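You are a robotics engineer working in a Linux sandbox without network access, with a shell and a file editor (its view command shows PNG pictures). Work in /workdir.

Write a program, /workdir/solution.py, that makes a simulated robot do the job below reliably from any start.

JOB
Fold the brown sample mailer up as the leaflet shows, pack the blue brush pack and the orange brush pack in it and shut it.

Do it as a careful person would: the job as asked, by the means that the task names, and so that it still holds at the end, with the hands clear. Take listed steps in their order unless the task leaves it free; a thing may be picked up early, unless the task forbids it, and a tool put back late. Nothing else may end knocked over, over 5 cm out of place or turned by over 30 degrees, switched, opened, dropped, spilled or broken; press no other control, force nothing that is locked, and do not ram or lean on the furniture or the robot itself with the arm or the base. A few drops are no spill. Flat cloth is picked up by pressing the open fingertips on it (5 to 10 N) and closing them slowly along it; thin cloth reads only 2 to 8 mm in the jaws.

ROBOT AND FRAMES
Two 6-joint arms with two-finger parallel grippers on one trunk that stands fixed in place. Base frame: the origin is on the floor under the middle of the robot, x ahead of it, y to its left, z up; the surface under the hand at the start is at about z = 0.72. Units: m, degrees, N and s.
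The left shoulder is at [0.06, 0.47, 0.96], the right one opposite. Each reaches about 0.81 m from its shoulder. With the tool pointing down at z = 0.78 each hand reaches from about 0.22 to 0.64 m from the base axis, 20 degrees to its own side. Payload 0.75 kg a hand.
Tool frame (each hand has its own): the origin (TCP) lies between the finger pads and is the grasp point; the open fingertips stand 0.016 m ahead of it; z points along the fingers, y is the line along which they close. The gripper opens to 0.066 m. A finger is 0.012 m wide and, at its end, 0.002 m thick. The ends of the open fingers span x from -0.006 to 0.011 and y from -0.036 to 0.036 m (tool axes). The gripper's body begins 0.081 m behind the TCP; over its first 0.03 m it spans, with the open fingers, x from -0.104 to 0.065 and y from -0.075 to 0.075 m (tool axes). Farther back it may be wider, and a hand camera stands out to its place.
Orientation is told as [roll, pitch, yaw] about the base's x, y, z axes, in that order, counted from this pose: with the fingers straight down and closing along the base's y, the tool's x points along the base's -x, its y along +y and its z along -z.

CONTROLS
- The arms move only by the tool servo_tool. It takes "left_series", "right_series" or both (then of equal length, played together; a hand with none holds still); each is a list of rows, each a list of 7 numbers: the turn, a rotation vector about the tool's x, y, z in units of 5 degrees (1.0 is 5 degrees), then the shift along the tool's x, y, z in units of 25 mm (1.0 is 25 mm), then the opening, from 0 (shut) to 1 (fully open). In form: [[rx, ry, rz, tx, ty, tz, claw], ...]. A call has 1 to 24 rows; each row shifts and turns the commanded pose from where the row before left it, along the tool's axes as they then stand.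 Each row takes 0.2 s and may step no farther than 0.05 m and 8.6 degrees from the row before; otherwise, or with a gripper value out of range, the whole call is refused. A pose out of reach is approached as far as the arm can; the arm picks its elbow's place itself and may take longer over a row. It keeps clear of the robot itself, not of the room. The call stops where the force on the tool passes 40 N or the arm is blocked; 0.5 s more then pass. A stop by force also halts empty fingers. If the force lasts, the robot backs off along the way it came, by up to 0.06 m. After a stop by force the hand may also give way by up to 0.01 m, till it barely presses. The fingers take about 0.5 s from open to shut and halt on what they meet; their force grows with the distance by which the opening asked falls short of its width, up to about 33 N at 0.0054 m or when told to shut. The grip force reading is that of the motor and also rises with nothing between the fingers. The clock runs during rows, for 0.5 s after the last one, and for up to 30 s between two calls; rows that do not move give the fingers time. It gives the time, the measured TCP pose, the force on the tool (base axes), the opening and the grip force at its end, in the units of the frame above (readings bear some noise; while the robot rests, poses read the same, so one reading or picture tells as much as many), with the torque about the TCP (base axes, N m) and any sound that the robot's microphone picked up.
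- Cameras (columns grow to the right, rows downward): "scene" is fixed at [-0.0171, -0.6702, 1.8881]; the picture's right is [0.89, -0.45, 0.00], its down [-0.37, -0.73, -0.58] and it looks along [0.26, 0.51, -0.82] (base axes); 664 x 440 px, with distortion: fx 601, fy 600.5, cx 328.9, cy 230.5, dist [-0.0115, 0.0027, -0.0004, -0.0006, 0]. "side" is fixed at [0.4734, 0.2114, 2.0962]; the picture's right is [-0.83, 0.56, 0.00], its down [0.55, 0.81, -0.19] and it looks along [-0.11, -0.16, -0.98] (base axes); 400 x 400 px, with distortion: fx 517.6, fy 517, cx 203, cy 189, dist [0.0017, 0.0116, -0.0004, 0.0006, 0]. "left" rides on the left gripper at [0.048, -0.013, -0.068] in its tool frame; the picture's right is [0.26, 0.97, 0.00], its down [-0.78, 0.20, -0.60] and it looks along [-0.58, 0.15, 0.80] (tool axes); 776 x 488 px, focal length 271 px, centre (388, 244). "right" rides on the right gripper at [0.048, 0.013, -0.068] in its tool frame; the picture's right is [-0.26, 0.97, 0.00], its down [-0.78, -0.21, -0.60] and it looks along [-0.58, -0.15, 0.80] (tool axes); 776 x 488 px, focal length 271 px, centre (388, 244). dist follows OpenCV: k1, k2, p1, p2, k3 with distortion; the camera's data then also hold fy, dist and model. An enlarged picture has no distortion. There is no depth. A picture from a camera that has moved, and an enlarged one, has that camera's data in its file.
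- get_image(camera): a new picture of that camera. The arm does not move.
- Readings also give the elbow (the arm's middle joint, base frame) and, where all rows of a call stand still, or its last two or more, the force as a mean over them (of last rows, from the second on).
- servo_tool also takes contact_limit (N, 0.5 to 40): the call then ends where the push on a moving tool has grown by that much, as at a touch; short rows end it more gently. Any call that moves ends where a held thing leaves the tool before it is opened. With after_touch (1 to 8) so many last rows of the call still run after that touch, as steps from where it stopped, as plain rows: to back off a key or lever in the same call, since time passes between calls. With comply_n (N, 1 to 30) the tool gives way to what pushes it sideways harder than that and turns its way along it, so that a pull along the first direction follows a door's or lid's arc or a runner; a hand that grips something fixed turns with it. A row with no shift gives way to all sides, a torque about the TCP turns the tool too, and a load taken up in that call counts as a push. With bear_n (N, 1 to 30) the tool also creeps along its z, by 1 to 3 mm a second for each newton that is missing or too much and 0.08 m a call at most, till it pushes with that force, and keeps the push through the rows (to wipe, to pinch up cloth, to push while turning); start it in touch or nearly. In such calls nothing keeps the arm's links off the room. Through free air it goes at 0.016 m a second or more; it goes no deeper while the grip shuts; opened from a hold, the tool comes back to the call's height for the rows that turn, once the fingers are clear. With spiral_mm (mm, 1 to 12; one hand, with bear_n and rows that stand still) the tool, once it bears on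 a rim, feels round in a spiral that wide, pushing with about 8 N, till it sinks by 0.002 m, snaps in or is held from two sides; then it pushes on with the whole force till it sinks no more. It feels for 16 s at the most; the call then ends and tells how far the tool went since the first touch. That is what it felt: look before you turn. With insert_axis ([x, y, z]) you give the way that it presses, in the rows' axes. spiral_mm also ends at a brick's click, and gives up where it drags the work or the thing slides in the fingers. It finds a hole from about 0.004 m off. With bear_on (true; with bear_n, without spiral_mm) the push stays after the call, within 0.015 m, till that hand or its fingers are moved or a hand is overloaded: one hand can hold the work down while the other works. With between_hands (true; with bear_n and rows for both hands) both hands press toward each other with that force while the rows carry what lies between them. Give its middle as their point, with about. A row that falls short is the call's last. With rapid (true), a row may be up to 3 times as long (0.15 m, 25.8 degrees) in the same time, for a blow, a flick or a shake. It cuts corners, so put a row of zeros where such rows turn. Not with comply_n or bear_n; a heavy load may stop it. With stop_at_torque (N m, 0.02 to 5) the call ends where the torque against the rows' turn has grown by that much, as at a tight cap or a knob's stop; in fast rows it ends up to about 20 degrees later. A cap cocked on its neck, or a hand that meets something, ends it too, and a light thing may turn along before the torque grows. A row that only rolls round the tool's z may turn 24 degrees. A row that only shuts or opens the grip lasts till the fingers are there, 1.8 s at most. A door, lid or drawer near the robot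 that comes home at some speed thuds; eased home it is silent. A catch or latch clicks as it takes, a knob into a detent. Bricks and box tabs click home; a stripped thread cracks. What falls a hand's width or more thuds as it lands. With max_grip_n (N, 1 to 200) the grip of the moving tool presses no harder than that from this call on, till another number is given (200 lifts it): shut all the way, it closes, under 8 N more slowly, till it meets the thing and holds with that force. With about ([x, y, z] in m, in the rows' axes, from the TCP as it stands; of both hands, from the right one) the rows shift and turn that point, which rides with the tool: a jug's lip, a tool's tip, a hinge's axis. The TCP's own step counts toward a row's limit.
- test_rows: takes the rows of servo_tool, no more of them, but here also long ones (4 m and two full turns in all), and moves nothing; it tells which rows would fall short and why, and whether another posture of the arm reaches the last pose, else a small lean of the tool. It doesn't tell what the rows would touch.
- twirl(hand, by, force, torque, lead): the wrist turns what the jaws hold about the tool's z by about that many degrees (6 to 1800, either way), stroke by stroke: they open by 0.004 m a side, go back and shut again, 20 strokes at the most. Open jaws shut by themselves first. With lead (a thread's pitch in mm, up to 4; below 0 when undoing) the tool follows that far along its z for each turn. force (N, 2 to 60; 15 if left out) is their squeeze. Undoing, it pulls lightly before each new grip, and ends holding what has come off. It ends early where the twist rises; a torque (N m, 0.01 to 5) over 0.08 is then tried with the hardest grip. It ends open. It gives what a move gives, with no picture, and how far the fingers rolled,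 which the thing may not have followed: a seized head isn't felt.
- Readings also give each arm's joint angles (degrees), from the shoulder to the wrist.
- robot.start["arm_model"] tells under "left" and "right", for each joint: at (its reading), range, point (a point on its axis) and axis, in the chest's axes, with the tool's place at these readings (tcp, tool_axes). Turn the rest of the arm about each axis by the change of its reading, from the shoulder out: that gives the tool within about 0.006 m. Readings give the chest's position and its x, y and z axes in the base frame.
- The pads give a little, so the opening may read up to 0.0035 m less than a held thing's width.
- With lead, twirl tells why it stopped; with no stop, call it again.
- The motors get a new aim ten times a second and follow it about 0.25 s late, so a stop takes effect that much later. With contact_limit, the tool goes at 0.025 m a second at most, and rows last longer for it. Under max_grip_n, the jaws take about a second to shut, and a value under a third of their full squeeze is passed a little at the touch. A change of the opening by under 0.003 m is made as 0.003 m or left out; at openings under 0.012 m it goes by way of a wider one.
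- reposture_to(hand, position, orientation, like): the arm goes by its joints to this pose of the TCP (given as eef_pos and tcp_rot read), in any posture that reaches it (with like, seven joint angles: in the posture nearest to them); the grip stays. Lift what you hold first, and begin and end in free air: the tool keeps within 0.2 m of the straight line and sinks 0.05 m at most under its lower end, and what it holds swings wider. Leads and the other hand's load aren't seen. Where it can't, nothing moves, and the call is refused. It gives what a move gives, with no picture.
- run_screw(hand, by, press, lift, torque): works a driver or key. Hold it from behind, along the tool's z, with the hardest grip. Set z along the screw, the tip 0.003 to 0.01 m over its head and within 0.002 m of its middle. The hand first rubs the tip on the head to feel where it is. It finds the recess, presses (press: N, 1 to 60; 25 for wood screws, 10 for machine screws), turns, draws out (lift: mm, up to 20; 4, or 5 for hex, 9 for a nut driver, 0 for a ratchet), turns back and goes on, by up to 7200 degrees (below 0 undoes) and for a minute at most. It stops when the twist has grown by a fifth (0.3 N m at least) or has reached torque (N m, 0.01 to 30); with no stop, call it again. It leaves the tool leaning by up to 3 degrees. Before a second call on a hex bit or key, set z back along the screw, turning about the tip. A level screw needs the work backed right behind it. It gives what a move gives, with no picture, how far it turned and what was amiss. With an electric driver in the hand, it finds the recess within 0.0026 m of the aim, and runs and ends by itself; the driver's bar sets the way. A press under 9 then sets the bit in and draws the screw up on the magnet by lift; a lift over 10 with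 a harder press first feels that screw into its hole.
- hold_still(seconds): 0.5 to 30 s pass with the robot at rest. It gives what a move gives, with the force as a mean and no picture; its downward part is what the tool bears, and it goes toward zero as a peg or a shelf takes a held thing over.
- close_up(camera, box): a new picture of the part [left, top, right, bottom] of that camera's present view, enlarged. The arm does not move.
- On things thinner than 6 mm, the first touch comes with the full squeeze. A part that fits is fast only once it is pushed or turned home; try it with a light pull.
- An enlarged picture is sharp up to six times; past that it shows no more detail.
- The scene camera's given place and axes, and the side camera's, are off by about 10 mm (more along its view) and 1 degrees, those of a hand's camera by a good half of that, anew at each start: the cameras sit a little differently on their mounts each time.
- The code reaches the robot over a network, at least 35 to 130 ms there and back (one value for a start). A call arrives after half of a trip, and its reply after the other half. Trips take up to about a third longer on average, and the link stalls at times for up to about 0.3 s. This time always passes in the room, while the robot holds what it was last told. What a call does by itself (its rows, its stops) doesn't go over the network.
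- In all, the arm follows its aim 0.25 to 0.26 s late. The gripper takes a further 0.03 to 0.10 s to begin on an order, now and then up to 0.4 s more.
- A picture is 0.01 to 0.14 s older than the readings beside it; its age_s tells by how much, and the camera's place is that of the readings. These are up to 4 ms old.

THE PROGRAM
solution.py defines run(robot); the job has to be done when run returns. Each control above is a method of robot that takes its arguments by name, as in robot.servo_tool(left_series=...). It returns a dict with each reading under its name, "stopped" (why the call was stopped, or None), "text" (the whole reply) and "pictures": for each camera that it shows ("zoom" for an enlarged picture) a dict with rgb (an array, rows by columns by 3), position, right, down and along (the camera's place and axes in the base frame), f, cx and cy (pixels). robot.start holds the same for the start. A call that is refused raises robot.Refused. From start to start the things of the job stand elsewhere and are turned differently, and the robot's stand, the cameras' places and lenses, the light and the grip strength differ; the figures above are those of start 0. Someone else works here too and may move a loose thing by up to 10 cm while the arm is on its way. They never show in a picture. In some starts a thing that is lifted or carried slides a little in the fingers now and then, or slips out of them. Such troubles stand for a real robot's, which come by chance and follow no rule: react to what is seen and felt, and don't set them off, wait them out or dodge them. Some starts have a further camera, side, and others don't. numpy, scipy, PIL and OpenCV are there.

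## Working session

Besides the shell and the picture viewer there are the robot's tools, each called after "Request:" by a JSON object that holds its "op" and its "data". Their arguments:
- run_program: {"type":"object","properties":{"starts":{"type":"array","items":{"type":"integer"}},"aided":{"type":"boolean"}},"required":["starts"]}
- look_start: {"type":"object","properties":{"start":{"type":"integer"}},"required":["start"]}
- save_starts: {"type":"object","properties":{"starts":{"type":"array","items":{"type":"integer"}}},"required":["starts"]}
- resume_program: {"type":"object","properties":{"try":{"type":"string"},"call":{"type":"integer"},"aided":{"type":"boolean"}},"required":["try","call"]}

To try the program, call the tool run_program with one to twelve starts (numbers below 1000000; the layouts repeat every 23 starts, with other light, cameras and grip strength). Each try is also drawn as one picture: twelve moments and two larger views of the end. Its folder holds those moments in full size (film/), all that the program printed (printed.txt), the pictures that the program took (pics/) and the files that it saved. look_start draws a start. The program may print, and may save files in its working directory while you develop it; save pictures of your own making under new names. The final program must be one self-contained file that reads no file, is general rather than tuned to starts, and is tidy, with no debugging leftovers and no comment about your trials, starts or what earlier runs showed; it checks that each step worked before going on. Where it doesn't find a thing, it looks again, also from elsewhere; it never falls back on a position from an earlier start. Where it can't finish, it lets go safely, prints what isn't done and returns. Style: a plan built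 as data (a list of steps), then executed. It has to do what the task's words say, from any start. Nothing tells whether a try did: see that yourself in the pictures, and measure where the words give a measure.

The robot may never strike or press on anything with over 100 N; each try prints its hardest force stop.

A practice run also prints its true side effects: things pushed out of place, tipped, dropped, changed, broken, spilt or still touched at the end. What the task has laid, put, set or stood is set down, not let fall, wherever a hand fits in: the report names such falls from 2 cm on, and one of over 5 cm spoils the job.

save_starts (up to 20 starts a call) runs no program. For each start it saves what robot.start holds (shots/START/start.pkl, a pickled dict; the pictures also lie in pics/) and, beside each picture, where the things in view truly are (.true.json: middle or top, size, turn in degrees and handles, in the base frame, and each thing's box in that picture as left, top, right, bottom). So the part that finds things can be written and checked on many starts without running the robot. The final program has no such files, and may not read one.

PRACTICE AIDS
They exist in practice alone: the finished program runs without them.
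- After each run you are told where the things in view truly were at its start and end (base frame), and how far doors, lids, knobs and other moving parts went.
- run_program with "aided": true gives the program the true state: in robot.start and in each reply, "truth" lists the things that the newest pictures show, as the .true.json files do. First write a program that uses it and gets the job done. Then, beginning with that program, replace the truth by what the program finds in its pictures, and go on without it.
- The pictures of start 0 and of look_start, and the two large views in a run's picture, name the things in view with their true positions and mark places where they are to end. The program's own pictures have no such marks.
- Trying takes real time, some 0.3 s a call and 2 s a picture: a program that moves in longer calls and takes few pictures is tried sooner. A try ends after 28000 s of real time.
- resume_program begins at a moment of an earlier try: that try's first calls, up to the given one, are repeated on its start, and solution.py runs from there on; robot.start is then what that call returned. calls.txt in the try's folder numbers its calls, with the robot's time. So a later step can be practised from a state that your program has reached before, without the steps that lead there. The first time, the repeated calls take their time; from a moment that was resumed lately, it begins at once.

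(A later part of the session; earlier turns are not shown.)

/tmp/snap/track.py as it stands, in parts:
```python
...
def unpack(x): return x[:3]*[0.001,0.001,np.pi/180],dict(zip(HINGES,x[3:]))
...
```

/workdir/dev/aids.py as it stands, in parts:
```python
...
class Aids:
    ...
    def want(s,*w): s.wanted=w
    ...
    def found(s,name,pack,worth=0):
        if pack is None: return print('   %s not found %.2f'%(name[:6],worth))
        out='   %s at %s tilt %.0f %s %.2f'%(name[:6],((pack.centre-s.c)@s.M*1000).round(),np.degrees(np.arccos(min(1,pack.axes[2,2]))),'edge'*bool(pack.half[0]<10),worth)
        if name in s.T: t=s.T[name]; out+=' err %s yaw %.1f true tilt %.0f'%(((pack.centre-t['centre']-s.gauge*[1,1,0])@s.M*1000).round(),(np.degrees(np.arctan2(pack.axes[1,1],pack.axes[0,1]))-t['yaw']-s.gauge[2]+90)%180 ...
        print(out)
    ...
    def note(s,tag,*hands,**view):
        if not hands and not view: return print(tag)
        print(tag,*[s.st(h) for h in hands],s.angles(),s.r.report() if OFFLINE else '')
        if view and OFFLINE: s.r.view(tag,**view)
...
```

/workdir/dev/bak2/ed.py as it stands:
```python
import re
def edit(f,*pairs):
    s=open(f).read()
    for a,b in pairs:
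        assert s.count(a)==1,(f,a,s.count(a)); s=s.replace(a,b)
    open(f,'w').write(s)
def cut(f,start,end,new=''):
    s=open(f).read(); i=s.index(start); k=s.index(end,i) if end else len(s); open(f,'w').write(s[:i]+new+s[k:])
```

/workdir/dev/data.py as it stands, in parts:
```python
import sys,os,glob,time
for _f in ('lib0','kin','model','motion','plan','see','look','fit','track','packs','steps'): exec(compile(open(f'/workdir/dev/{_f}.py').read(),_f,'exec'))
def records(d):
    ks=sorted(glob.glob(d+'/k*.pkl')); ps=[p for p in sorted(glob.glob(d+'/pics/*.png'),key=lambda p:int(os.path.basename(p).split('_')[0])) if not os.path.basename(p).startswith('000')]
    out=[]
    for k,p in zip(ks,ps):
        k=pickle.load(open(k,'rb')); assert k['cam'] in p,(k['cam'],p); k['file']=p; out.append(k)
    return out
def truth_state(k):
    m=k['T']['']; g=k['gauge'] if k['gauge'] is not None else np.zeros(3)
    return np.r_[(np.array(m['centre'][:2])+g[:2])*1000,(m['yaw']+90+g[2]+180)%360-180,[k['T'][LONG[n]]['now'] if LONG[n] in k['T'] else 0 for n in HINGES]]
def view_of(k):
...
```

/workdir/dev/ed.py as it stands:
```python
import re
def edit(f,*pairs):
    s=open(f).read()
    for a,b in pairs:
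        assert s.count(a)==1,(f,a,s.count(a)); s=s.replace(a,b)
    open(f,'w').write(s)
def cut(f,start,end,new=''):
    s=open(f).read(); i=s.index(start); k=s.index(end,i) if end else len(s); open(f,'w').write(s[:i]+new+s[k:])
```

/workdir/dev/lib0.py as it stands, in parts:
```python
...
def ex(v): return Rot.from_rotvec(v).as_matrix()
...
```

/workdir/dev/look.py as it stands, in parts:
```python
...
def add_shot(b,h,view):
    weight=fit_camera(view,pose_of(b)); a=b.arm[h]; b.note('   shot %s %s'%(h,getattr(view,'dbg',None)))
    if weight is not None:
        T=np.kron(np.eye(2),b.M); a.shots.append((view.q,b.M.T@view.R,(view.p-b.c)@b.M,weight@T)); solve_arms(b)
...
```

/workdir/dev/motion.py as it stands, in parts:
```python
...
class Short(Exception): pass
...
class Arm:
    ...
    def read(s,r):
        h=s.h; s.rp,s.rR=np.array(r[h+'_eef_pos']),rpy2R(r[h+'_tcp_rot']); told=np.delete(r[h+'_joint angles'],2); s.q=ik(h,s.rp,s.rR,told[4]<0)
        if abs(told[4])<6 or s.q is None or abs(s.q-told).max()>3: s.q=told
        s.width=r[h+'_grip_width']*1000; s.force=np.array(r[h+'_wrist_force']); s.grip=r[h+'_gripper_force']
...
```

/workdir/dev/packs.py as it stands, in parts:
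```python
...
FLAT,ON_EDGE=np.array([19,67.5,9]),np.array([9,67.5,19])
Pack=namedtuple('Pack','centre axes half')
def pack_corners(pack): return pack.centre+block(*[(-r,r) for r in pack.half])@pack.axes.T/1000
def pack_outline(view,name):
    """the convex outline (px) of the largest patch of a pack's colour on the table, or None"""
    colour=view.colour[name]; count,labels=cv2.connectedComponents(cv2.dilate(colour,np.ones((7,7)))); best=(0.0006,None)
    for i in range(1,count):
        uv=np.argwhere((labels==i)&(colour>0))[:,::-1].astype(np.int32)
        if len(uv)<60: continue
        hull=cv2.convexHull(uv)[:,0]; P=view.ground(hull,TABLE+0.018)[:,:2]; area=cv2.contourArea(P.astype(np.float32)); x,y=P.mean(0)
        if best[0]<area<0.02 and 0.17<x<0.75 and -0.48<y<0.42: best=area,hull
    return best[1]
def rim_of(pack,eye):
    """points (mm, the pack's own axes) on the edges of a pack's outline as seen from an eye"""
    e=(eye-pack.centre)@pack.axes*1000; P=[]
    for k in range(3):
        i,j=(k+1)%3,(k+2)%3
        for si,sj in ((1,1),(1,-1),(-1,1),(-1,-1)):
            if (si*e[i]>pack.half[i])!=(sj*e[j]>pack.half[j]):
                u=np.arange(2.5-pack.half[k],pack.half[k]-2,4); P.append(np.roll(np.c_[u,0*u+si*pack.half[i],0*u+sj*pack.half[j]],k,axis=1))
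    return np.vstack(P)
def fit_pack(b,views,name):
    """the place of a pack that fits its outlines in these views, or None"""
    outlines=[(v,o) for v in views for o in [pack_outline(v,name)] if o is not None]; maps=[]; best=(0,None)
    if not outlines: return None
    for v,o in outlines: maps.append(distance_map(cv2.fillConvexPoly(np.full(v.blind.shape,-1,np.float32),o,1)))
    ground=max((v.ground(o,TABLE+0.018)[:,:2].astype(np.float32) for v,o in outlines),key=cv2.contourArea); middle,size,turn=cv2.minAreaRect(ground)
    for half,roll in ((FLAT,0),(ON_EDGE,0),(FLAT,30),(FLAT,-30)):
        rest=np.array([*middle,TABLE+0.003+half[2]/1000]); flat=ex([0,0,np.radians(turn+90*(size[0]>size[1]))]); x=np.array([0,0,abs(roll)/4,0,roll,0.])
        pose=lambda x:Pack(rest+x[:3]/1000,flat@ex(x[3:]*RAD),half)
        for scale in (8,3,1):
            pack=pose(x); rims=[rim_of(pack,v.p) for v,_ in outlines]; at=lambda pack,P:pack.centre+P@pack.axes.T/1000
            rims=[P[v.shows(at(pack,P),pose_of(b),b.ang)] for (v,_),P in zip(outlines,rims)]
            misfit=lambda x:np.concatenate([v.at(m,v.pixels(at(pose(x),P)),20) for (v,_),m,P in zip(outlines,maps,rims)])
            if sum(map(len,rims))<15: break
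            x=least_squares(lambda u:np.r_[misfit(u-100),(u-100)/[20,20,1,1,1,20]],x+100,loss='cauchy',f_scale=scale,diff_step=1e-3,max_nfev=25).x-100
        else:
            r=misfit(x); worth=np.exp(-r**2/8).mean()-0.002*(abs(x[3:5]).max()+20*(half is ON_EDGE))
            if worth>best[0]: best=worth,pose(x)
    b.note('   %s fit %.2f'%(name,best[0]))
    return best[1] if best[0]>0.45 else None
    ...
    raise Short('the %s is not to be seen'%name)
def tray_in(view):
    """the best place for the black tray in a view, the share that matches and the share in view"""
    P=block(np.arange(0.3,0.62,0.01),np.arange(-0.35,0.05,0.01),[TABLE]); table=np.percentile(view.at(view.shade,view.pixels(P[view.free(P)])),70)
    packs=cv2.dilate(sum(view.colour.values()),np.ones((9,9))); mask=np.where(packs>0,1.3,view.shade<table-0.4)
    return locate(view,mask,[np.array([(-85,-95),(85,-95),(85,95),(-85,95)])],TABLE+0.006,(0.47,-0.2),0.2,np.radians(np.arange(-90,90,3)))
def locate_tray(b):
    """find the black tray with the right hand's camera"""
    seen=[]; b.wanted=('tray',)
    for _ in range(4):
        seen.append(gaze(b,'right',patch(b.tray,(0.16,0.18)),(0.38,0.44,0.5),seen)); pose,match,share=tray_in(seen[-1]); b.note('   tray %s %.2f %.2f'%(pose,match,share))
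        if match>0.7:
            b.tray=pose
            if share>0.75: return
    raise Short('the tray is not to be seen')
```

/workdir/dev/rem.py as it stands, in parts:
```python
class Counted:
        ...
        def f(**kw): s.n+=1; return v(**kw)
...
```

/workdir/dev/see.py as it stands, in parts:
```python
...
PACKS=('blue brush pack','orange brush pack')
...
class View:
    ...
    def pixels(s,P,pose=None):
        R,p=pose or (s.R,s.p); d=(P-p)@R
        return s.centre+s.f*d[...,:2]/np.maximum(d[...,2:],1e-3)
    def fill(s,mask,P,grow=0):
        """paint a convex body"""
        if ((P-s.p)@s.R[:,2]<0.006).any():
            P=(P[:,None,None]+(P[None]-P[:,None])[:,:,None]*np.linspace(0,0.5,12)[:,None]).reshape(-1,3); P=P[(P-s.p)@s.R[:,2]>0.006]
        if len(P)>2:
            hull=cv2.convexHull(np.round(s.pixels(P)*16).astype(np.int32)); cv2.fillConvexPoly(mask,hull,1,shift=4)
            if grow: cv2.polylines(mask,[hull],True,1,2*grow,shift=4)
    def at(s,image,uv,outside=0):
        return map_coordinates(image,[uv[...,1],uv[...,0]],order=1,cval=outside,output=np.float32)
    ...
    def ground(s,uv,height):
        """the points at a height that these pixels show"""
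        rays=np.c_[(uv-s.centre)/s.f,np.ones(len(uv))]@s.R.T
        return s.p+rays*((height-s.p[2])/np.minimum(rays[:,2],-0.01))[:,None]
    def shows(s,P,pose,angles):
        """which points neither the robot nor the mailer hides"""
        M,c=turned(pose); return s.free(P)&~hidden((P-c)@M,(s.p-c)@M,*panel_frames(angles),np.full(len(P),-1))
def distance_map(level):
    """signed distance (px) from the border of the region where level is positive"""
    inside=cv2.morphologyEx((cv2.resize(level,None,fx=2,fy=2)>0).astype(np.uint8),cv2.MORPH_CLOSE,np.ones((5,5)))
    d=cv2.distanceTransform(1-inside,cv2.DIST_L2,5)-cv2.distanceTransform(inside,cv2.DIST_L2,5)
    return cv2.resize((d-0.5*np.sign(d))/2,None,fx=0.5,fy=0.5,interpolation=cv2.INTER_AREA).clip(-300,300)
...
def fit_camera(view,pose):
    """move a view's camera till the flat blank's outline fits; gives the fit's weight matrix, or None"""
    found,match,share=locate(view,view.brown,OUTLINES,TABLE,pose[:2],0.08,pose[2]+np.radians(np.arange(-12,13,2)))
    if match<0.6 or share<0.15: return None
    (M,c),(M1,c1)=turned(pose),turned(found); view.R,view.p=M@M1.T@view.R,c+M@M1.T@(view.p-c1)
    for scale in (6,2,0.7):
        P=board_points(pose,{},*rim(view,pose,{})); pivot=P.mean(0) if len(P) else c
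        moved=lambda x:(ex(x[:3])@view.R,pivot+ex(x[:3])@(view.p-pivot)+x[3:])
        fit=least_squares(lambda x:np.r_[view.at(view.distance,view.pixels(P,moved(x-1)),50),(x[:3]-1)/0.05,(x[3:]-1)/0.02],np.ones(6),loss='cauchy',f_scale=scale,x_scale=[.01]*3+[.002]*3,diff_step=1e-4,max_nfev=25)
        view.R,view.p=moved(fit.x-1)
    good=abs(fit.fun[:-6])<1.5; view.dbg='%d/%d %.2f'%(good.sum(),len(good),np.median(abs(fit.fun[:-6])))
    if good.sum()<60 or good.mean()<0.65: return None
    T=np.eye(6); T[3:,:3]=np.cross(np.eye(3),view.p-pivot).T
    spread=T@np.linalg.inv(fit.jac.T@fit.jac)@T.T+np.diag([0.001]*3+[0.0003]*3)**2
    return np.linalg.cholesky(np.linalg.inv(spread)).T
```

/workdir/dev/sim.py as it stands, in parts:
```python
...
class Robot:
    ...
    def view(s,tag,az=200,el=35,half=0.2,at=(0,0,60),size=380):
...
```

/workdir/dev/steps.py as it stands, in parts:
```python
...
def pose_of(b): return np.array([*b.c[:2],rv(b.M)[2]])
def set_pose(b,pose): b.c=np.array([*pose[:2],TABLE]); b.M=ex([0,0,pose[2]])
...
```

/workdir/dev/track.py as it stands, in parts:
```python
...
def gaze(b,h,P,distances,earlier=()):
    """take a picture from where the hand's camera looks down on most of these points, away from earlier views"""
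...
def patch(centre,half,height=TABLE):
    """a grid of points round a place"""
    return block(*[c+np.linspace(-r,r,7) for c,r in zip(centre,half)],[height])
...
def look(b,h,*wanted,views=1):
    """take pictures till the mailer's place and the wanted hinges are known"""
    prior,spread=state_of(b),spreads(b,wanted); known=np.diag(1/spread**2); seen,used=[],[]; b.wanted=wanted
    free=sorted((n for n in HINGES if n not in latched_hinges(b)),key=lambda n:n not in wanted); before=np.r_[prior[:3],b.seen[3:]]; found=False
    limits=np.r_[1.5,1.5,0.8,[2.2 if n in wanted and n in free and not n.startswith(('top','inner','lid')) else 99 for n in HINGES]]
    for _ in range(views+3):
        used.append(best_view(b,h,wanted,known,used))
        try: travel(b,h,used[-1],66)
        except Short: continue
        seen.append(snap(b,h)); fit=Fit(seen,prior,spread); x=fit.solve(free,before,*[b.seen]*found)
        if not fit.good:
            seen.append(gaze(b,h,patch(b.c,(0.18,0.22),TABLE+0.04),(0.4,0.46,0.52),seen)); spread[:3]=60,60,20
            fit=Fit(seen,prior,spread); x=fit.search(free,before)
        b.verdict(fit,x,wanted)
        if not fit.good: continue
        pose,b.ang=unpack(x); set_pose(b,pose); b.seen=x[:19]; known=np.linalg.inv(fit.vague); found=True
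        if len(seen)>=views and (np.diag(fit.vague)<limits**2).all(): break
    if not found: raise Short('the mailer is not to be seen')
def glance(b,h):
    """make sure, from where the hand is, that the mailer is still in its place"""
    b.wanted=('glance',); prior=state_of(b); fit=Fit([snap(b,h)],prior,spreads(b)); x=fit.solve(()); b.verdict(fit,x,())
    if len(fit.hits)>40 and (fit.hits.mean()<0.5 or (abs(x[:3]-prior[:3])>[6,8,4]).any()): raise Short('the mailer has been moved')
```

```bash
cd /workdir/dev && cat > e_b.py <<'EOF'
from ed import *
edit('see.py',("; view.dbg='%d/%d %.2f'%(good.sum(),len(good),np.median(abs(fit.fun[:-6])))",""))
edit('look.py',("; b.note('   shot %s %s'%(h,getattr(view,'dbg',None)))","; b.log(weight is None,'   no shot',h)"))
edit('track.py',("; b.wanted=wanted","; b.want(*wanted)"),("b.wanted=('glance',);","b.want('glance');"))
cut('packs.py',"def pack_outline(","def rim_of(",'''def colour_patches(view,name):
    """the pixels of each patch of a pack's colour"""
    colour=view.colour[name]; labels=cv2.connectedComponents(cv2.dilate(colour,np.ones((7,7))))[1]*colour
    return [np.argwhere(labels==i)[:,::-1] for i in np.nonzero(np.bincount(labels.ravel())>30)[0] if i]
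def rough_packs(view,name):
    """packs that might explain the largest patches of their colour on the table"""
    boxes=[cv2.minAreaRect(view.ground(uv,TABLE+0.018)[:,:2].astype(np.float32)) for uv in colour_patches(view,name)]
    return [Pack(np.array([x,y,TABLE+0.012]),ex([0,0,np.radians(turn+90*(size[0]>size[1]))]),FLAT) for (x,y),size,turn in sorted(boxes,key=lambda box:-np.prod(box[1])) if 0.0006<np.prod(size)<0.02 and 0.17<x<0.72 and -0.48<y<0.42][:3]
def pack_map(view,name,pack):
    """the distance map to the convex outline of a pack's colour round its place"""
    near=np.zeros_like(view.blind); view.fill(near,pack_corners(pack._replace(half=pack.half+8))); level=np.full(near.shape,-1,np.float32)
    patches=[uv for uv in colour_patches(view,name) if near[uv[:,1],uv[:,0]].mean()>0.3]
    if patches: cv2.fillConvexPoly(level,cv2.convexHull(np.vstack(patches).astype(np.int32)),1)
    return distance_map(level)
''')
cut('packs.py',"def fit_pack(","def tray_in(",'''def fit_pack(b,views,name,rough):
    """how well a pack near a rough place fits its outlines in these views, and that pack"""
    maps=[pack_map(v,name,rough) for v in views]; flat=upright(rough.axes); at=lambda pack,P:pack.centre+P@pack.axes.T/1000; best=(0,rough)
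    for half,roll in ((FLAT,0),(ON_EDGE,0),(FLAT,25),(FLAT,-25)):
        rest=np.array([*rough.centre[:2],TABLE+(3.5+half[2]+abs(roll)/3)/1000]); spread=np.array([20,20,6,5,12,20] if roll else [20,20,1,1,1,20]); x=np.zeros(6)
        pose=lambda x:Pack(rest+x[:3]/1000,flat@ex([0,0,x[5]*RAD])@ex([x[3]*RAD,0,0])@ex([0,(roll+x[4])*RAD,0]),half)
        for scale in (10,3,1.2):
            rims=[P[v.shows(at(pose(x),P),pose_of(b),b.ang)] for v in views for P in [rim_of(pose(x),v.p)]]
            if min(map(len,rims))<20: break
            misfit=lambda x:np.concatenate([v.at(m,v.pixels(at(pose(x),P)),20) for v,m,P in zip(views,maps,rims)])
            x=least_squares(lambda u:np.r_[0.4*np.arctan(misfit(u-100)/scale/2)*2,(u-100)/spread],x+100,diff_step=1e-3,max_nfev=25).x-100
        else:
            worth=np.exp(-misfit(x)**2/8).mean()-0.004*((x/spread)[2:5]**2).sum()-0.05*(roll!=0)-0.08*(half is ON_EDGE)
            if worth>best[0]: best=worth,pose(x)
    return best
def upright(axes): return ex([0,0,np.arctan2(-axes[0,1],axes[1,1])])
def locate_pack(b,h,name,near):
    """look for a pack near a place, then all over the table, and from two sides once it is seen"""
    places=[(near,(0.1,0.1)),(b.tray,(0.2,0.25)),(b.c,(0.05,0.08)),((b.c+b.tray)/2,(0.2,0.25)),(b.c,(0.2,0.25))]; seen=[]; b.want(name)
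    for centre,half in places:
        seen.append(gaze(b,h,patch(centre,half,TABLE+0.02),np.array([0.17,0.22,0.28])+half[1]*0.8,seen)); views=seen[-1:]
        worth,pack=max([fit_pack(b,views,name,rough) for rough in rough_packs(views[0],name)],key=lambda fit:fit[0],default=(0,None)); b.found(name,pack,worth)
        for _ in range(2*(worth>0.3)):
            views=[views[-1],gaze(b,h,pack.centre+(pack_corners(pack)-pack.centre)*1.15,(0.18,0.22,0.26),views)]; worth,pack=fit_pack(b,views,name,pack); b.found(name,pack,worth)
            if worth>0.5: b.packs[name]=pack; return pack
    raise Short('the %s is not to be seen'%name)
''')
edit('packs.py',("b.wanted=('tray',)","b.want('tray')"))
edit('data.py',("'packs','steps')","'packs','steps','aids')"))
EOF
python3 e_b.py && cat > t24.py <<'EOF'
exec(open('data.py').read())
class B(Aids): pass
b=B()
for d in [d for d in sorted(glob.glob('/workdir/runs/056_*')) if d[-2:] not in('29','40')]:
    for k in records(d):
        if k['tag'] not in(16,17) or k['cam']!='right' or not 'pack' in k['wanted'][0] or 30<k['arms']['right']['width']<40: continue
        v=view_of(k); pose,b.ang=unpack(truth_state(k)); set_pose(b,pose); out=''; t0=time.time(); b.T=k['T']; b.gauge=k['gauge']
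        for n in PACKS:
            w,p=max([fit_pack(b,[v],n,r) for r in rough_packs(v,n)],key=lambda f:f[0],default=(0,None))
            if p is not None: print(d[-2:],k['file'][-13:-10],'w%.0f'%k['arms']['right']['width'],'%.1fs'%(time.time()-t0),end=''); b.found(n,p,w)
EOF
python3 t24.py
```

```text
23 400 w66 0.2s   blue b at [   4. -426.   20.] tilt 11  0.92 err [2. 3. 7.] yaw 0.2 true tilt 0
23 400 w66 0.3s   orange at [  69. -475.   13.] tilt 0  0.91 err [ 0. -0. -0.] yaw -0.2 true tilt 0
23 421 w66 0.1s   blue b at [  14. -170.   13.] tilt 19  0.92 err [ 0. -1.  4.] yaw -0.3 true tilt 0
23 432 w45 0.1s   blue b at [27.  2. 18.] tilt 33  0.92 err [0. 2. 6.] yaw 0.4 true tilt 0
23 439 w66 0.2s   orange at [  83. -474.   16.] tilt 12  0.90 err [ 1. -1.  3.] yaw -0.3 true tilt 0
23 450 w45 0.2s   blue b at [31.  1. 15.] tilt 31  0.84 err [2. 0. 3.] yaw 0.1 true tilt 0
23 450 w45 0.3s   orange at [-14.   1.  13.] tilt 0  0.95 err [1. 4. 1.] yaw -0.1 true tilt 0
25 434 w66 0.1s   blue b at [  77. -221.   22.] tilt 10  0.82 err [ 1. -5.  9.] yaw 0.7 true tilt 0
25 434 w66 0.3s   orange at [  59. -296.   19.] tilt 19  0.93 err [-0. -2.  6.] yaw 0.1 true tilt 0
25 446 w45 0.3s   blue b at [ 27. -19.  16.] tilt 17  0.93 err [ 2. -3.  4.] yaw 0.6 true tilt 0
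25 446 w45 0.5s   orange at [  45. -315.   12.] tilt 0  0.64 err [-1. -1. -1.] yaw 0.2 true tilt 0
25 454 w66 0.2s   blue b at [  11. -632.   13.] tilt 0  0.92 err [ -14. -617.    1.] yaw -5.2 true tilt 0
25 454 w66 0.3s   orange at [  45. -316.   19.] tilt 24  0.89 err [-0. -2.  6.] yaw -0.3 true tilt 0
25 466 w45 0.2s   blue b at [ 23. -12.  16.] tilt 11  0.84 err [-1.  4.  4.] yaw -3.3 true tilt 0
25 466 w45 0.4s   orange at [-15.  21.  20.] tilt 14  0.80 err [-0. 18. -0.] yaw -0.0 true tilt 28
27 395 w66 0.2s   blue b at [ 178. -441.   24.] tilt 23  0.89 err [-5.  1. 11.] yaw 0.6 true tilt 0
27 395 w66 0.3s   orange at [ 242. -400.   27.] tilt 11  0.87 err [-8. -1. 14.] yaw 1.6 true tilt 0
27 407 w45 0.2s   blue b at [25. -5. 15.] tilt 13  0.84 err [-0. -3.  3.] yaw -0.1 true tilt 0
27 414 w66 0.2s   orange at [ 270. -381.   23.] tilt 20  0.89 err [-4. -1. 10.] yaw 0.6 true tilt 0
27 426 w45 0.2s   blue b at [32. 12. 10.] tilt 51  0.71 err [ 7. 15. -2.] yaw -2.4 true tilt 0
27 426 w45 0.3s   orange at [-12.   2.  22.] tilt 34  0.86 err [-3.  1.  0.] yaw -0.1 true tilt 36
31 442 w66 0.2s   blue b at [ 184. -216.   19.] tilt 14  0.90 err [ 3. -1.  6.] yaw 0.2 true tilt 0
31 442 w66 0.3s   orange at [ 107. -210.   24.] tilt 35  0.90 err [ 6. -0. 11.] yaw 0.7 true tilt 0
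31 453 w45 0.1s   blue b at [29.  5.  6.] tilt 15  0.87 err [ 4.  4. -6.] yaw -0.1 true tilt 0
31 460 w66 0.2s   blue b at [ 156. -563.   23.] tilt 27  0.75 err [ 131. -564.   11.] yaw 36.9 true tilt 0
31 460 w66 0.3s   orange at [ 107. -207.   22.] tilt 13  0.89 err [2. 1. 9.] yaw -0.2 true tilt 0
31 471 w44 0.2s   blue b at [33.  1. 19.] tilt 34  0.93 err [ 4. -1.  7.] yaw 0.4 true tilt 0
31 471 w44 0.4s   orange at [-11.   3.  21.] tilt 22  0.92 err [2. 0. 9.] yaw -0.2 true tilt 0
34 412 w66 0.2s   blue b at [  38. -334.   19.] tilt 1  0.82 err [-1. -5.  6.] yaw 0.7 true tilt 0
34 412 w66 0.3s   orange at [  51. -256.   18.] tilt 18  0.91 err [-1. -5.  5.] yaw 0.2 true tilt 0
34 423 w45 0.3s   blue b at [30. -0. 19.] tilt 36  0.90 err [3. 1. 7.] yaw -0.2 true tilt 0
34 423 w45 0.5s   orange at [  61. -233.   19.] tilt 32  0.69 err [ 0. 17.  6.] yaw 8.0 true tilt 0
34 431 w66 0.2s   blue b at [  83. -607.   23.] tilt 23  0.81 err [  56. -606.   11.] yaw 26.7 true tilt 0
34 431 w66 0.3s   orange at [  62. -253.   22.] tilt 11  0.86 err [ 1. -3.  9.] yaw 1.6 true tilt 0
34 443 w45 0.2s   blue b at [30.  1. 15.] tilt 33  0.84 err [3. 1. 3.] yaw -0.7 true tilt 0
34 443 w45 0.3s   orange at [-11.   4.  13.] tilt 0  0.97 err [2. 4. 1.] yaw 1.1 true tilt 0
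45 454 w66 0.2s   blue b at [  75. -189.   23.] tilt 7  0.91 err [-5. -3. 10.] yaw -0.2 true tilt 0
45 454 w66 0.3s   orange at [  66. -264.   18.] tilt 20  0.91 err [ 3. -1.  5.] yaw 0.2 true tilt 0
45 466 w45 0.2s   blue b at [31. -3. 17.] tilt 35  0.86 err [ 3. -4.  5.] yaw 0.5 true tilt 0
45 474 w66 0.2s   orange at [  74. -265.   16.] tilt 17  0.90 err [ 4. -2.  3.] yaw 0.2 true tilt 0
45 486 w45 0.2s   blue b at [32.  1. 13.] tilt 27  0.82 err [3. 1. 1.] yaw -0.2 true tilt 0
45 486 w45 0.4s   orange at [-8.  7. 13.] tilt 0  0.94 err [2. 2. 1.] yaw 0.4 true tilt 0
```

```bash
cd /workdir/dev && cat > t25.py <<'EOF'
exec(open('data.py').read())
class B(Aids): pass
b=B(); ims=[]
for d,c in [a.split('/') for a in sys.argv[1:]]:
    k=[k for k in records(glob.glob('/workdir/runs/*start'+d)[-1]) if os.path.basename(k['file']).startswith(c)][0]
    v=view_of(k); pose,b.ang=unpack(truth_state(k)); set_pose(b,pose); im=cv2.resize(v.rgb,None,fx=1.2,fy=1.2)
    for n in PACKS:
        t=k['T'][n]; p=Pack(np.array(t['centre'])+k['gauge']*[1,1,0],ex([0,0,np.radians(t['yaw']-90+k['gauge'][2])]),FLAT)
        for uv in v.pixels(p.centre+rim_of(p,v.p)@p.axes.T/1000): cv2.circle(im,tuple((uv*1.2).round().astype(int).tolist()),1,(0,255,0),-1)
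    ims.append(im); print([(n,np.round(t['centre'],2).tolist()) for n,t in k['T'].items() if n and 'centre' in t and 'now' not in t])
ims+=[ims[0]*0]*(len(ims)%2); Image.fromarray(np.vstack([np.hstack(ims[i:i+2]) for i in range(0,len(ims),2)])).save('/workdir/pics/m.png')
EOF
python3 t25.py 25/454 31/460 34/431 27/395
```

```text
[('blue brush pack', [0.38, 0.15, 0.73]), ('orange brush pack', [0.42, -0.14, 0.73]), ('blue work t-shirt', [0.46, 0.75, 0.77]), ('black sample tray', [0.42, -0.1, 0.72]), ('mailer leaflet', [0.72, 0.27, 0.85])]
[('blue brush pack', [0.4, 0.14, 0.73]), ('orange brush pack', [0.48, -0.06, 0.73]), ('black sample tray', [0.52, -0.06, 0.72]), ('blue work t-shirt', [0.6, 0.8, 0.77])]
[('blue brush pack', [0.38, 0.14, 0.73]), ('orange brush pack', [0.41, -0.1, 0.73]), ('black sample tray', [0.4, -0.14, 0.72]), ('blue work t-shirt', [0.46, 0.75, 0.77]), ('mailer leaflet', [0.72, 0.2, 0.85])]
[('blue brush pack', [0.53, -0.28, 0.73]), ('orange brush pack', [0.6, -0.24, 0.73]), ('blue work t-shirt', [0.56, 0.65, 0.77]), ('black sample tray', [0.56, -0.26, 0.72]), ('mailer leaflet', [0.82, 0.12, 0.85])]
```

View /workdir/pics/m.png

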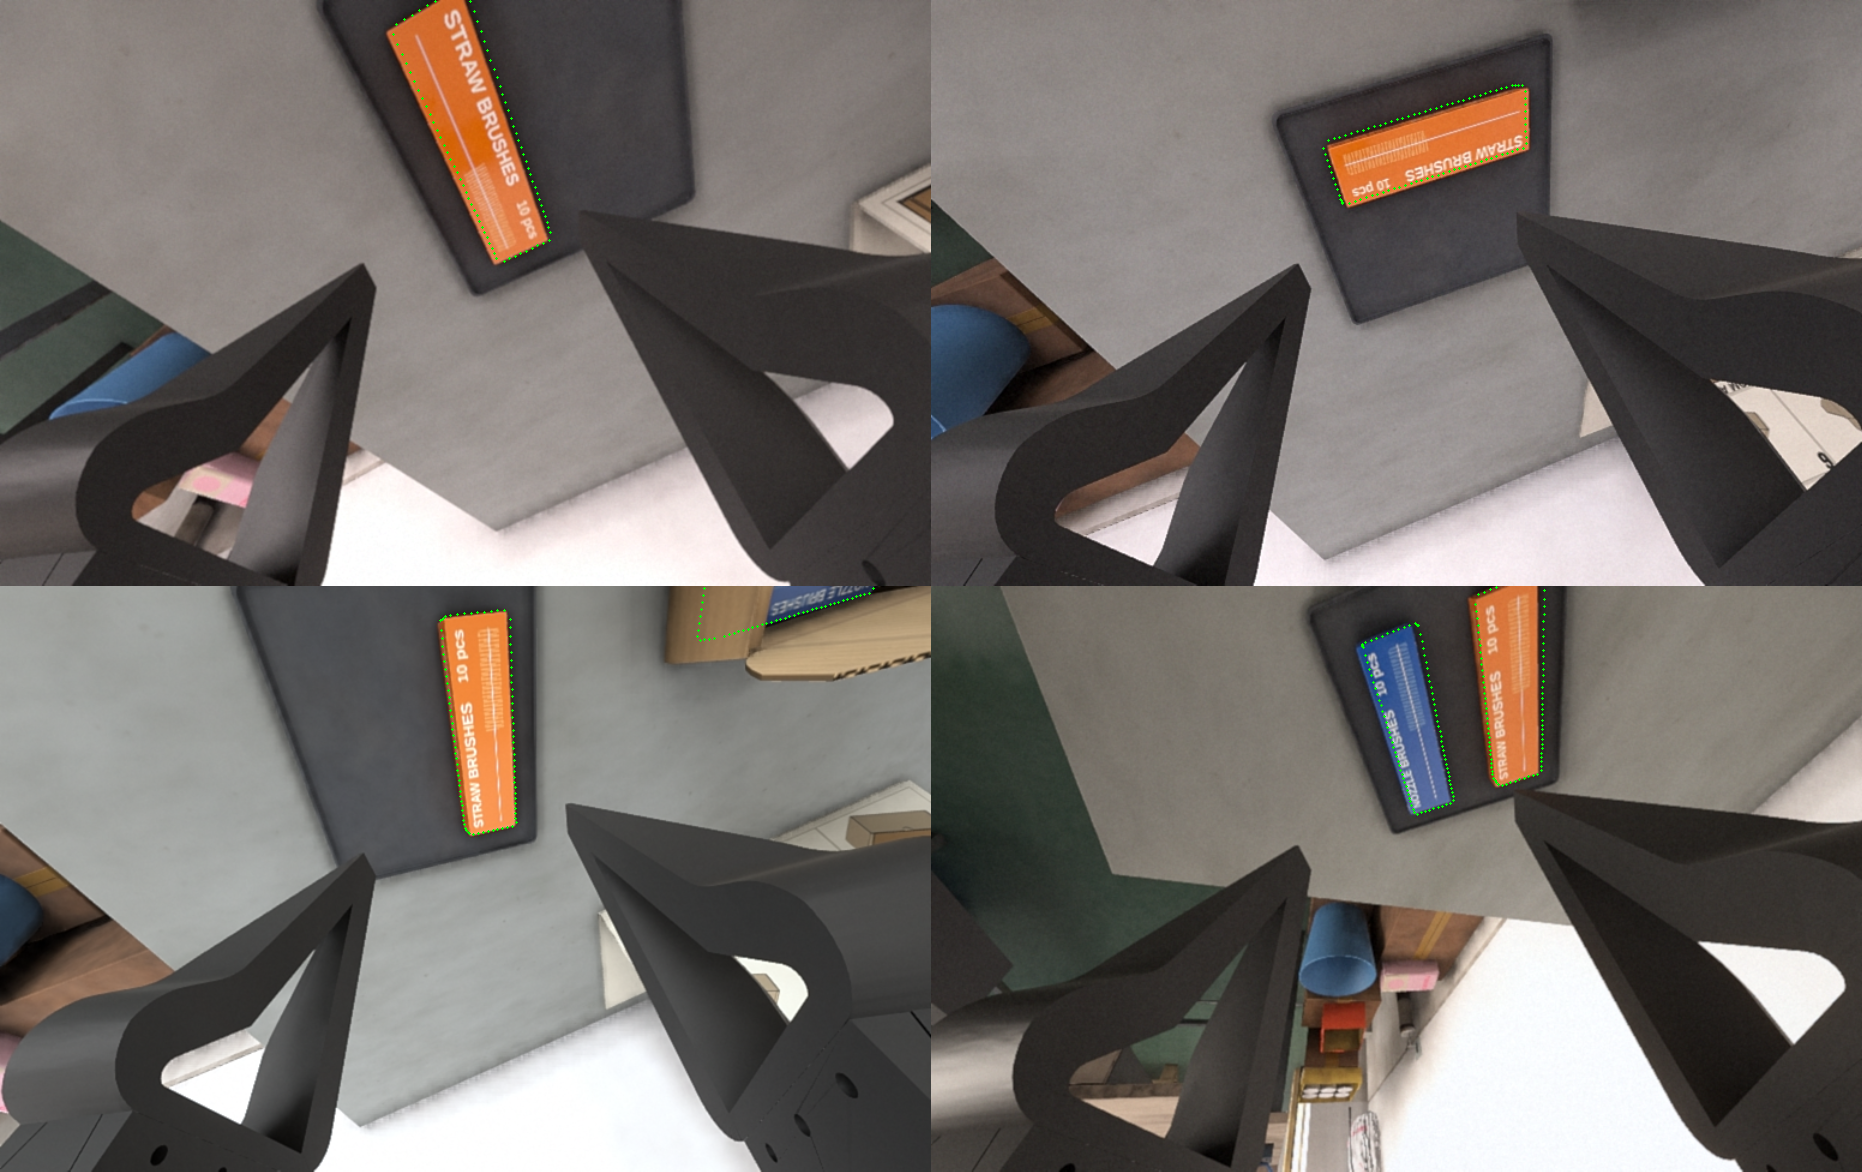

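```bash
cd /workdir/dev && cat > e_c.py <<'EOF'
from ed import *
cut('packs.py',"def fit_pack(","def upright(",'''def fit_pack(b,views,name,rough):
    """how well a pack that rests near a rough place fits its outlines in these views, and that pack"""
    maps=[pack_map(v,name,rough) for v in views]; flat=upright(rough.axes); at=lambda pack,P:pack.centre+P@pack.axes.T/1000; best=(0,rough)
    for half,roll,foot,dislike in ((FLAT,0,3.5,0),(FLAT,25,3.5,0.1),(FLAT,-25,3.5,0.1),(ON_EDGE,0,3.5,0.12),(FLAT,0,21.5,0.2)):
        spread=np.array([20,20,1,1,10 if roll else 1,20]); x=np.zeros(6)
        def pose(x):
            axes=flat@ex([0,0,x[5]*RAD])@ex([x[3]*RAD,0,0])@ex([0,(roll+x[4])*RAD,0])
            return Pack(np.array([*rough.centre[:2],TABLE+(foot+abs(axes[2,::2])@half[::2])/1000])+x[:3]/1000,axes,half)
        for scale in (10,3,1.5):
            rims=[P[v.shows(at(pose(x),P),pose_of(b),b.ang)] for v in views for P in [rim_of(pose(x),v.p)]]
            if min(map(len,rims))<20: break
            misfit=lambda x:np.concatenate([v.at(m,v.pixels(at(pose(x),P)),20)+0.5 for v,m,P in zip(views,maps,rims)])
            x=least_squares(lambda u:np.r_[0.6*np.arctan(misfit(u-100)/scale/2),(u-100)/spread],x+100,diff_step=1e-3,max_nfev=25).x-100
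        else:
            worth=np.exp(-misfit(x)**2/12).mean()-0.003*((x/spread)[2:5]**2).sum()-dislike
            if worth>best[0]: best=worth,pose(x)
    return best
''')
EOF
python3 e_c.py && python3 t24.py | cut -c1-120
```

```text
23 400 w66 0.2s   blue b at [   1. -433.   13.] tilt 0  0.91 err [-1. -3. -0.] yaw 0.1 true tilt 0
23 400 w66 0.4s   orange at [  69. -475.   13.] tilt 0  0.97 err [ 0. -1. -0.] yaw 0.2 true tilt 0
23 421 w66 0.2s   blue b at [  14. -169.   13.] tilt 0  0.96 err [-0. -1.  4.] yaw -0.0 true tilt 0
23 432 w45 0.2s   blue b at [25.  2. 22.] tilt 36  0.87 err [-2.  2. 10.] yaw 0.9 true tilt 0
23 439 w66 0.2s   orange at [  83. -474.   13.] tilt 1  0.93 err [ 1. -1.  0.] yaw -0.1 true tilt 0
23 450 w45 0.2s   blue b at [28. -6. 22.] tilt 36  0.80 err [-1. -7. 10.] yaw 0.2 true tilt 0
23 450 w45 0.5s   orange at [-14.   1.  12.] tilt 0  0.98 err [1. 4. 0.] yaw -0.2 true tilt 0
25 434 w66 0.2s   blue b at [  76. -219.   13.] tilt 0  0.82 err [ 1. -3.  0.] yaw -0.5 true tilt 0
25 434 w66 0.4s   orange at [  59. -296.   18.] tilt 18  0.88 err [-0. -2.  5.] yaw 0.2 true tilt 0
25 446 w45 0.4s   blue b at [ 27. -19.  17.] tilt 15  0.89 err [ 1. -4.  5.] yaw 0.1 true tilt 0
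25 446 w45 0.6s   orange at [  42. -301.   12.] tilt 0  0.58 err [-4. 13. -1.] yaw 17.4 true tilt 0
25 454 w66 0.2s   blue b at [  11. -633.   13.] tilt 0  0.98 err [ -14. -618.    1.] yaw -5.8 true tilt 0
25 454 w66 0.4s   orange at [  46. -317.   17.] tilt 15  0.87 err [ 0. -3.  4.] yaw -0.3 true tilt 0
25 466 w45 0.2s   blue b at [ 25. -22.  22.] tilt 39  0.74 err [ 1. -7. 10.] yaw 0.2 true tilt 0
25 466 w45 0.4s   orange at [-15.  21.  13.] tilt 0  0.75 err [-0. 18. -7.] yaw 0.1 true tilt 28
27 395 w66 0.1s   blue b at [ 178. -442.   19.] tilt 24  0.87 err [-4.  0.  6.] yaw 0.6 true tilt 0
27 395 w66 0.3s   orange at [ 248. -402.   13.] tilt 0  0.82 err [-2. -2. -0.] yaw 0.7 true tilt 0
27 407 w45 0.2s   blue b at [ 22. -13.  23.] tilt 42  0.78 err [ -3. -11.  11.] yaw 0.5 true tilt 0
27 414 w66 0.1s   orange at [ 271. -382.   19.] tilt 23  0.87 err [-4. -1.  6.] yaw 0.5 true tilt 0
27 426 w45 0.2s   blue b at [27. 12. 24.] tilt 55  0.57 err [ 2. 15. 12.] yaw 1.4 true tilt 0
27 426 w45 0.4s   orange at [-12.   3.  21.] tilt 31  0.84 err [-3.  1. -1.] yaw -0.3 true tilt 36
31 442 w66 0.2s   blue b at [ 184. -215.   17.] tilt 16  0.86 err [ 3. -1.  4.] yaw 0.2 true tilt 0
31 442 w66 0.3s   orange at [ 104. -210.   13.] tilt 0  0.88 err [ 3. -1.  0.] yaw -0.1 true tilt 0
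31 453 w45 0.2s   blue b at [25. -2. 22.] tilt 40  0.78 err [-0. -2. 10.] yaw 0.2 true tilt 0
31 460 w66 0.2s   blue b at [ 158. -567.   20.] tilt 27  0.70 err [ 133. -568.    8.] yaw 37.7 true tilt 0
31 460 w66 0.4s   orange at [ 108. -207.   18.] tilt 19  0.86 err [3. 1. 5.] yaw 0.1 true tilt 0
31 471 w44 0.3s   blue b at [31.  5. 22.] tilt 38  0.87 err [ 2.  3. 10.] yaw 0.4 true tilt 0
31 471 w44 0.5s   orange at [-11.   3.  19.] tilt 22  0.88 err [ 2. -0.  7.] yaw 0.0 true tilt 0
34 412 w66 0.2s   blue b at [  38. -331.   13.] tilt 0  0.89 err [-1. -1.  0.] yaw 0.5 true tilt 0
34 412 w66 0.3s   orange at [  52. -251.   13.] tilt 0  0.93 err [-0. -1. -0.] yaw 0.7 true tilt 0
34 423 w45 0.4s   blue b at [29.  1. 22.] tilt 39  0.85 err [ 2.  2. 10.] yaw 0.0 true tilt 0
34 423 w45 0.5s   orange at [  61. -230.   22.] tilt 34  0.65 err [ 0. 20.  9.] yaw 11.1 true tilt 0
34 431 w66 0.2s   blue b at [  74. -595.   13.] tilt 0  0.41 err [  47. -594.    1.] yaw 29.2 true tilt 0
34 431 w66 0.4s   orange at [  62. -251.   13.] tilt 0  0.88 err [ 1. -0.  0.] yaw 0.7 true tilt 0
34 443 w45 0.2s   blue b at [27. -6. 22.] tilt 38  0.77 err [ 0. -7. 10.] yaw 0.2 true tilt 0
34 443 w45 0.4s   orange at [-11.   4.  12.] tilt 0  0.99 err [2. 4. 0.] yaw 0.9 true tilt 0
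45 454 w66 0.2s   blue b at [  87. -187.   13.] tilt 0  0.88 err [ 6. -2. -0.] yaw 0.2 true tilt 0
45 454 w66 0.3s   orange at [  66. -265.   17.] tilt 16  0.87 err [ 3. -2.  4.] yaw 0.1 true tilt 0
45 466 w45 0.2s   blue b at [29. -7. 22.] tilt 39  0.82 err [ 1. -7. 10.] yaw 0.1 true tilt 0
45 474 w66 0.2s   orange at [  73. -264.   18.] tilt 19  0.87 err [ 3. -2.  5.] yaw 0.1 true tilt 0
45 486 w45 0.2s   blue b at [28. -9. 21.] tilt 33  0.75 err [-1. -9.  9.] yaw -0.2 true tilt 0
45 486 w45 0.4s   orange at [-8.  7. 12.] tilt 0  0.98 err [2. 2. 0.] yaw 0.3 true tilt 0
```

```bash
cd /workdir/dev && cat > t25.py <<'EOF'
exec(open('data.py').read())
ims=[]
for d,c in [a.split('/') for a in sys.argv[1:]]:
    k=[k for k in records(glob.glob('/workdir/runs/*start'+d)[-1]) if os.path.basename(k['file']).startswith(c)][0]
    v=view_of(k); im=cv2.resize(v.rgb,None,fx=2,fy=2)
    for n in PACKS[::-1]:
        t=k['T'][n]; p=Pack(np.array(t['centre'])+k['gauge']*[1,1,0],ex([0,0,np.radians(t['yaw']-90+k['gauge'][2])]),FLAT); U=v.pixels(p.centre+rim_of(p,v.p)@p.axes.T/1000)
        for uv in U: cv2.circle(im,tuple((uv*2).round().astype(int).tolist()),1,(0,255,0),-1)
        cv2.drawContours(im,cv2.findContours(cv2.resize(v.colour[n],None,fx=2,fy=2),cv2.RETR_EXTERNAL,1)[0],-1,(255,255,0),1)
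    x,y=np.clip(U.mean(0)*2-230,0,[1552-460,976-460]).astype(int); ims.append(im[y:y+460,x:x+460])
print({k:v for k,v in k['T'][PACKS[0]].items() if k!='handles'}); print({k:v for k,v in k['T'][PACKS[1]].items() if k!='handles'})
ims+=[ims[0]*0]*(-len(ims)%3); Image.fromarray(np.vstack([np.hstack(ims[i:i+3]) for i in range(0,len(ims),3)])).save('/workdir/pics/m.png')
EOF
python3 t25.py 34/423 45/466 31/453 23/450 27/426 31/442
```

```text
{'name': 'blue brush pack', 'centre': [0.56, -0.065, 0.733], 'size': [0.135, 0.038, 0.018], 'yaw': -92.0, 'tilt': 0, 'foot_top_z': [0.724, 0.742]}
{'name': 'orange brush pack', 'centre': [0.48, -0.063, 0.733], 'size': [0.135, 0.038, 0.018], 'yaw': -92.0, 'tilt': 0, 'foot_top_z': [0.724, 0.742]}
```

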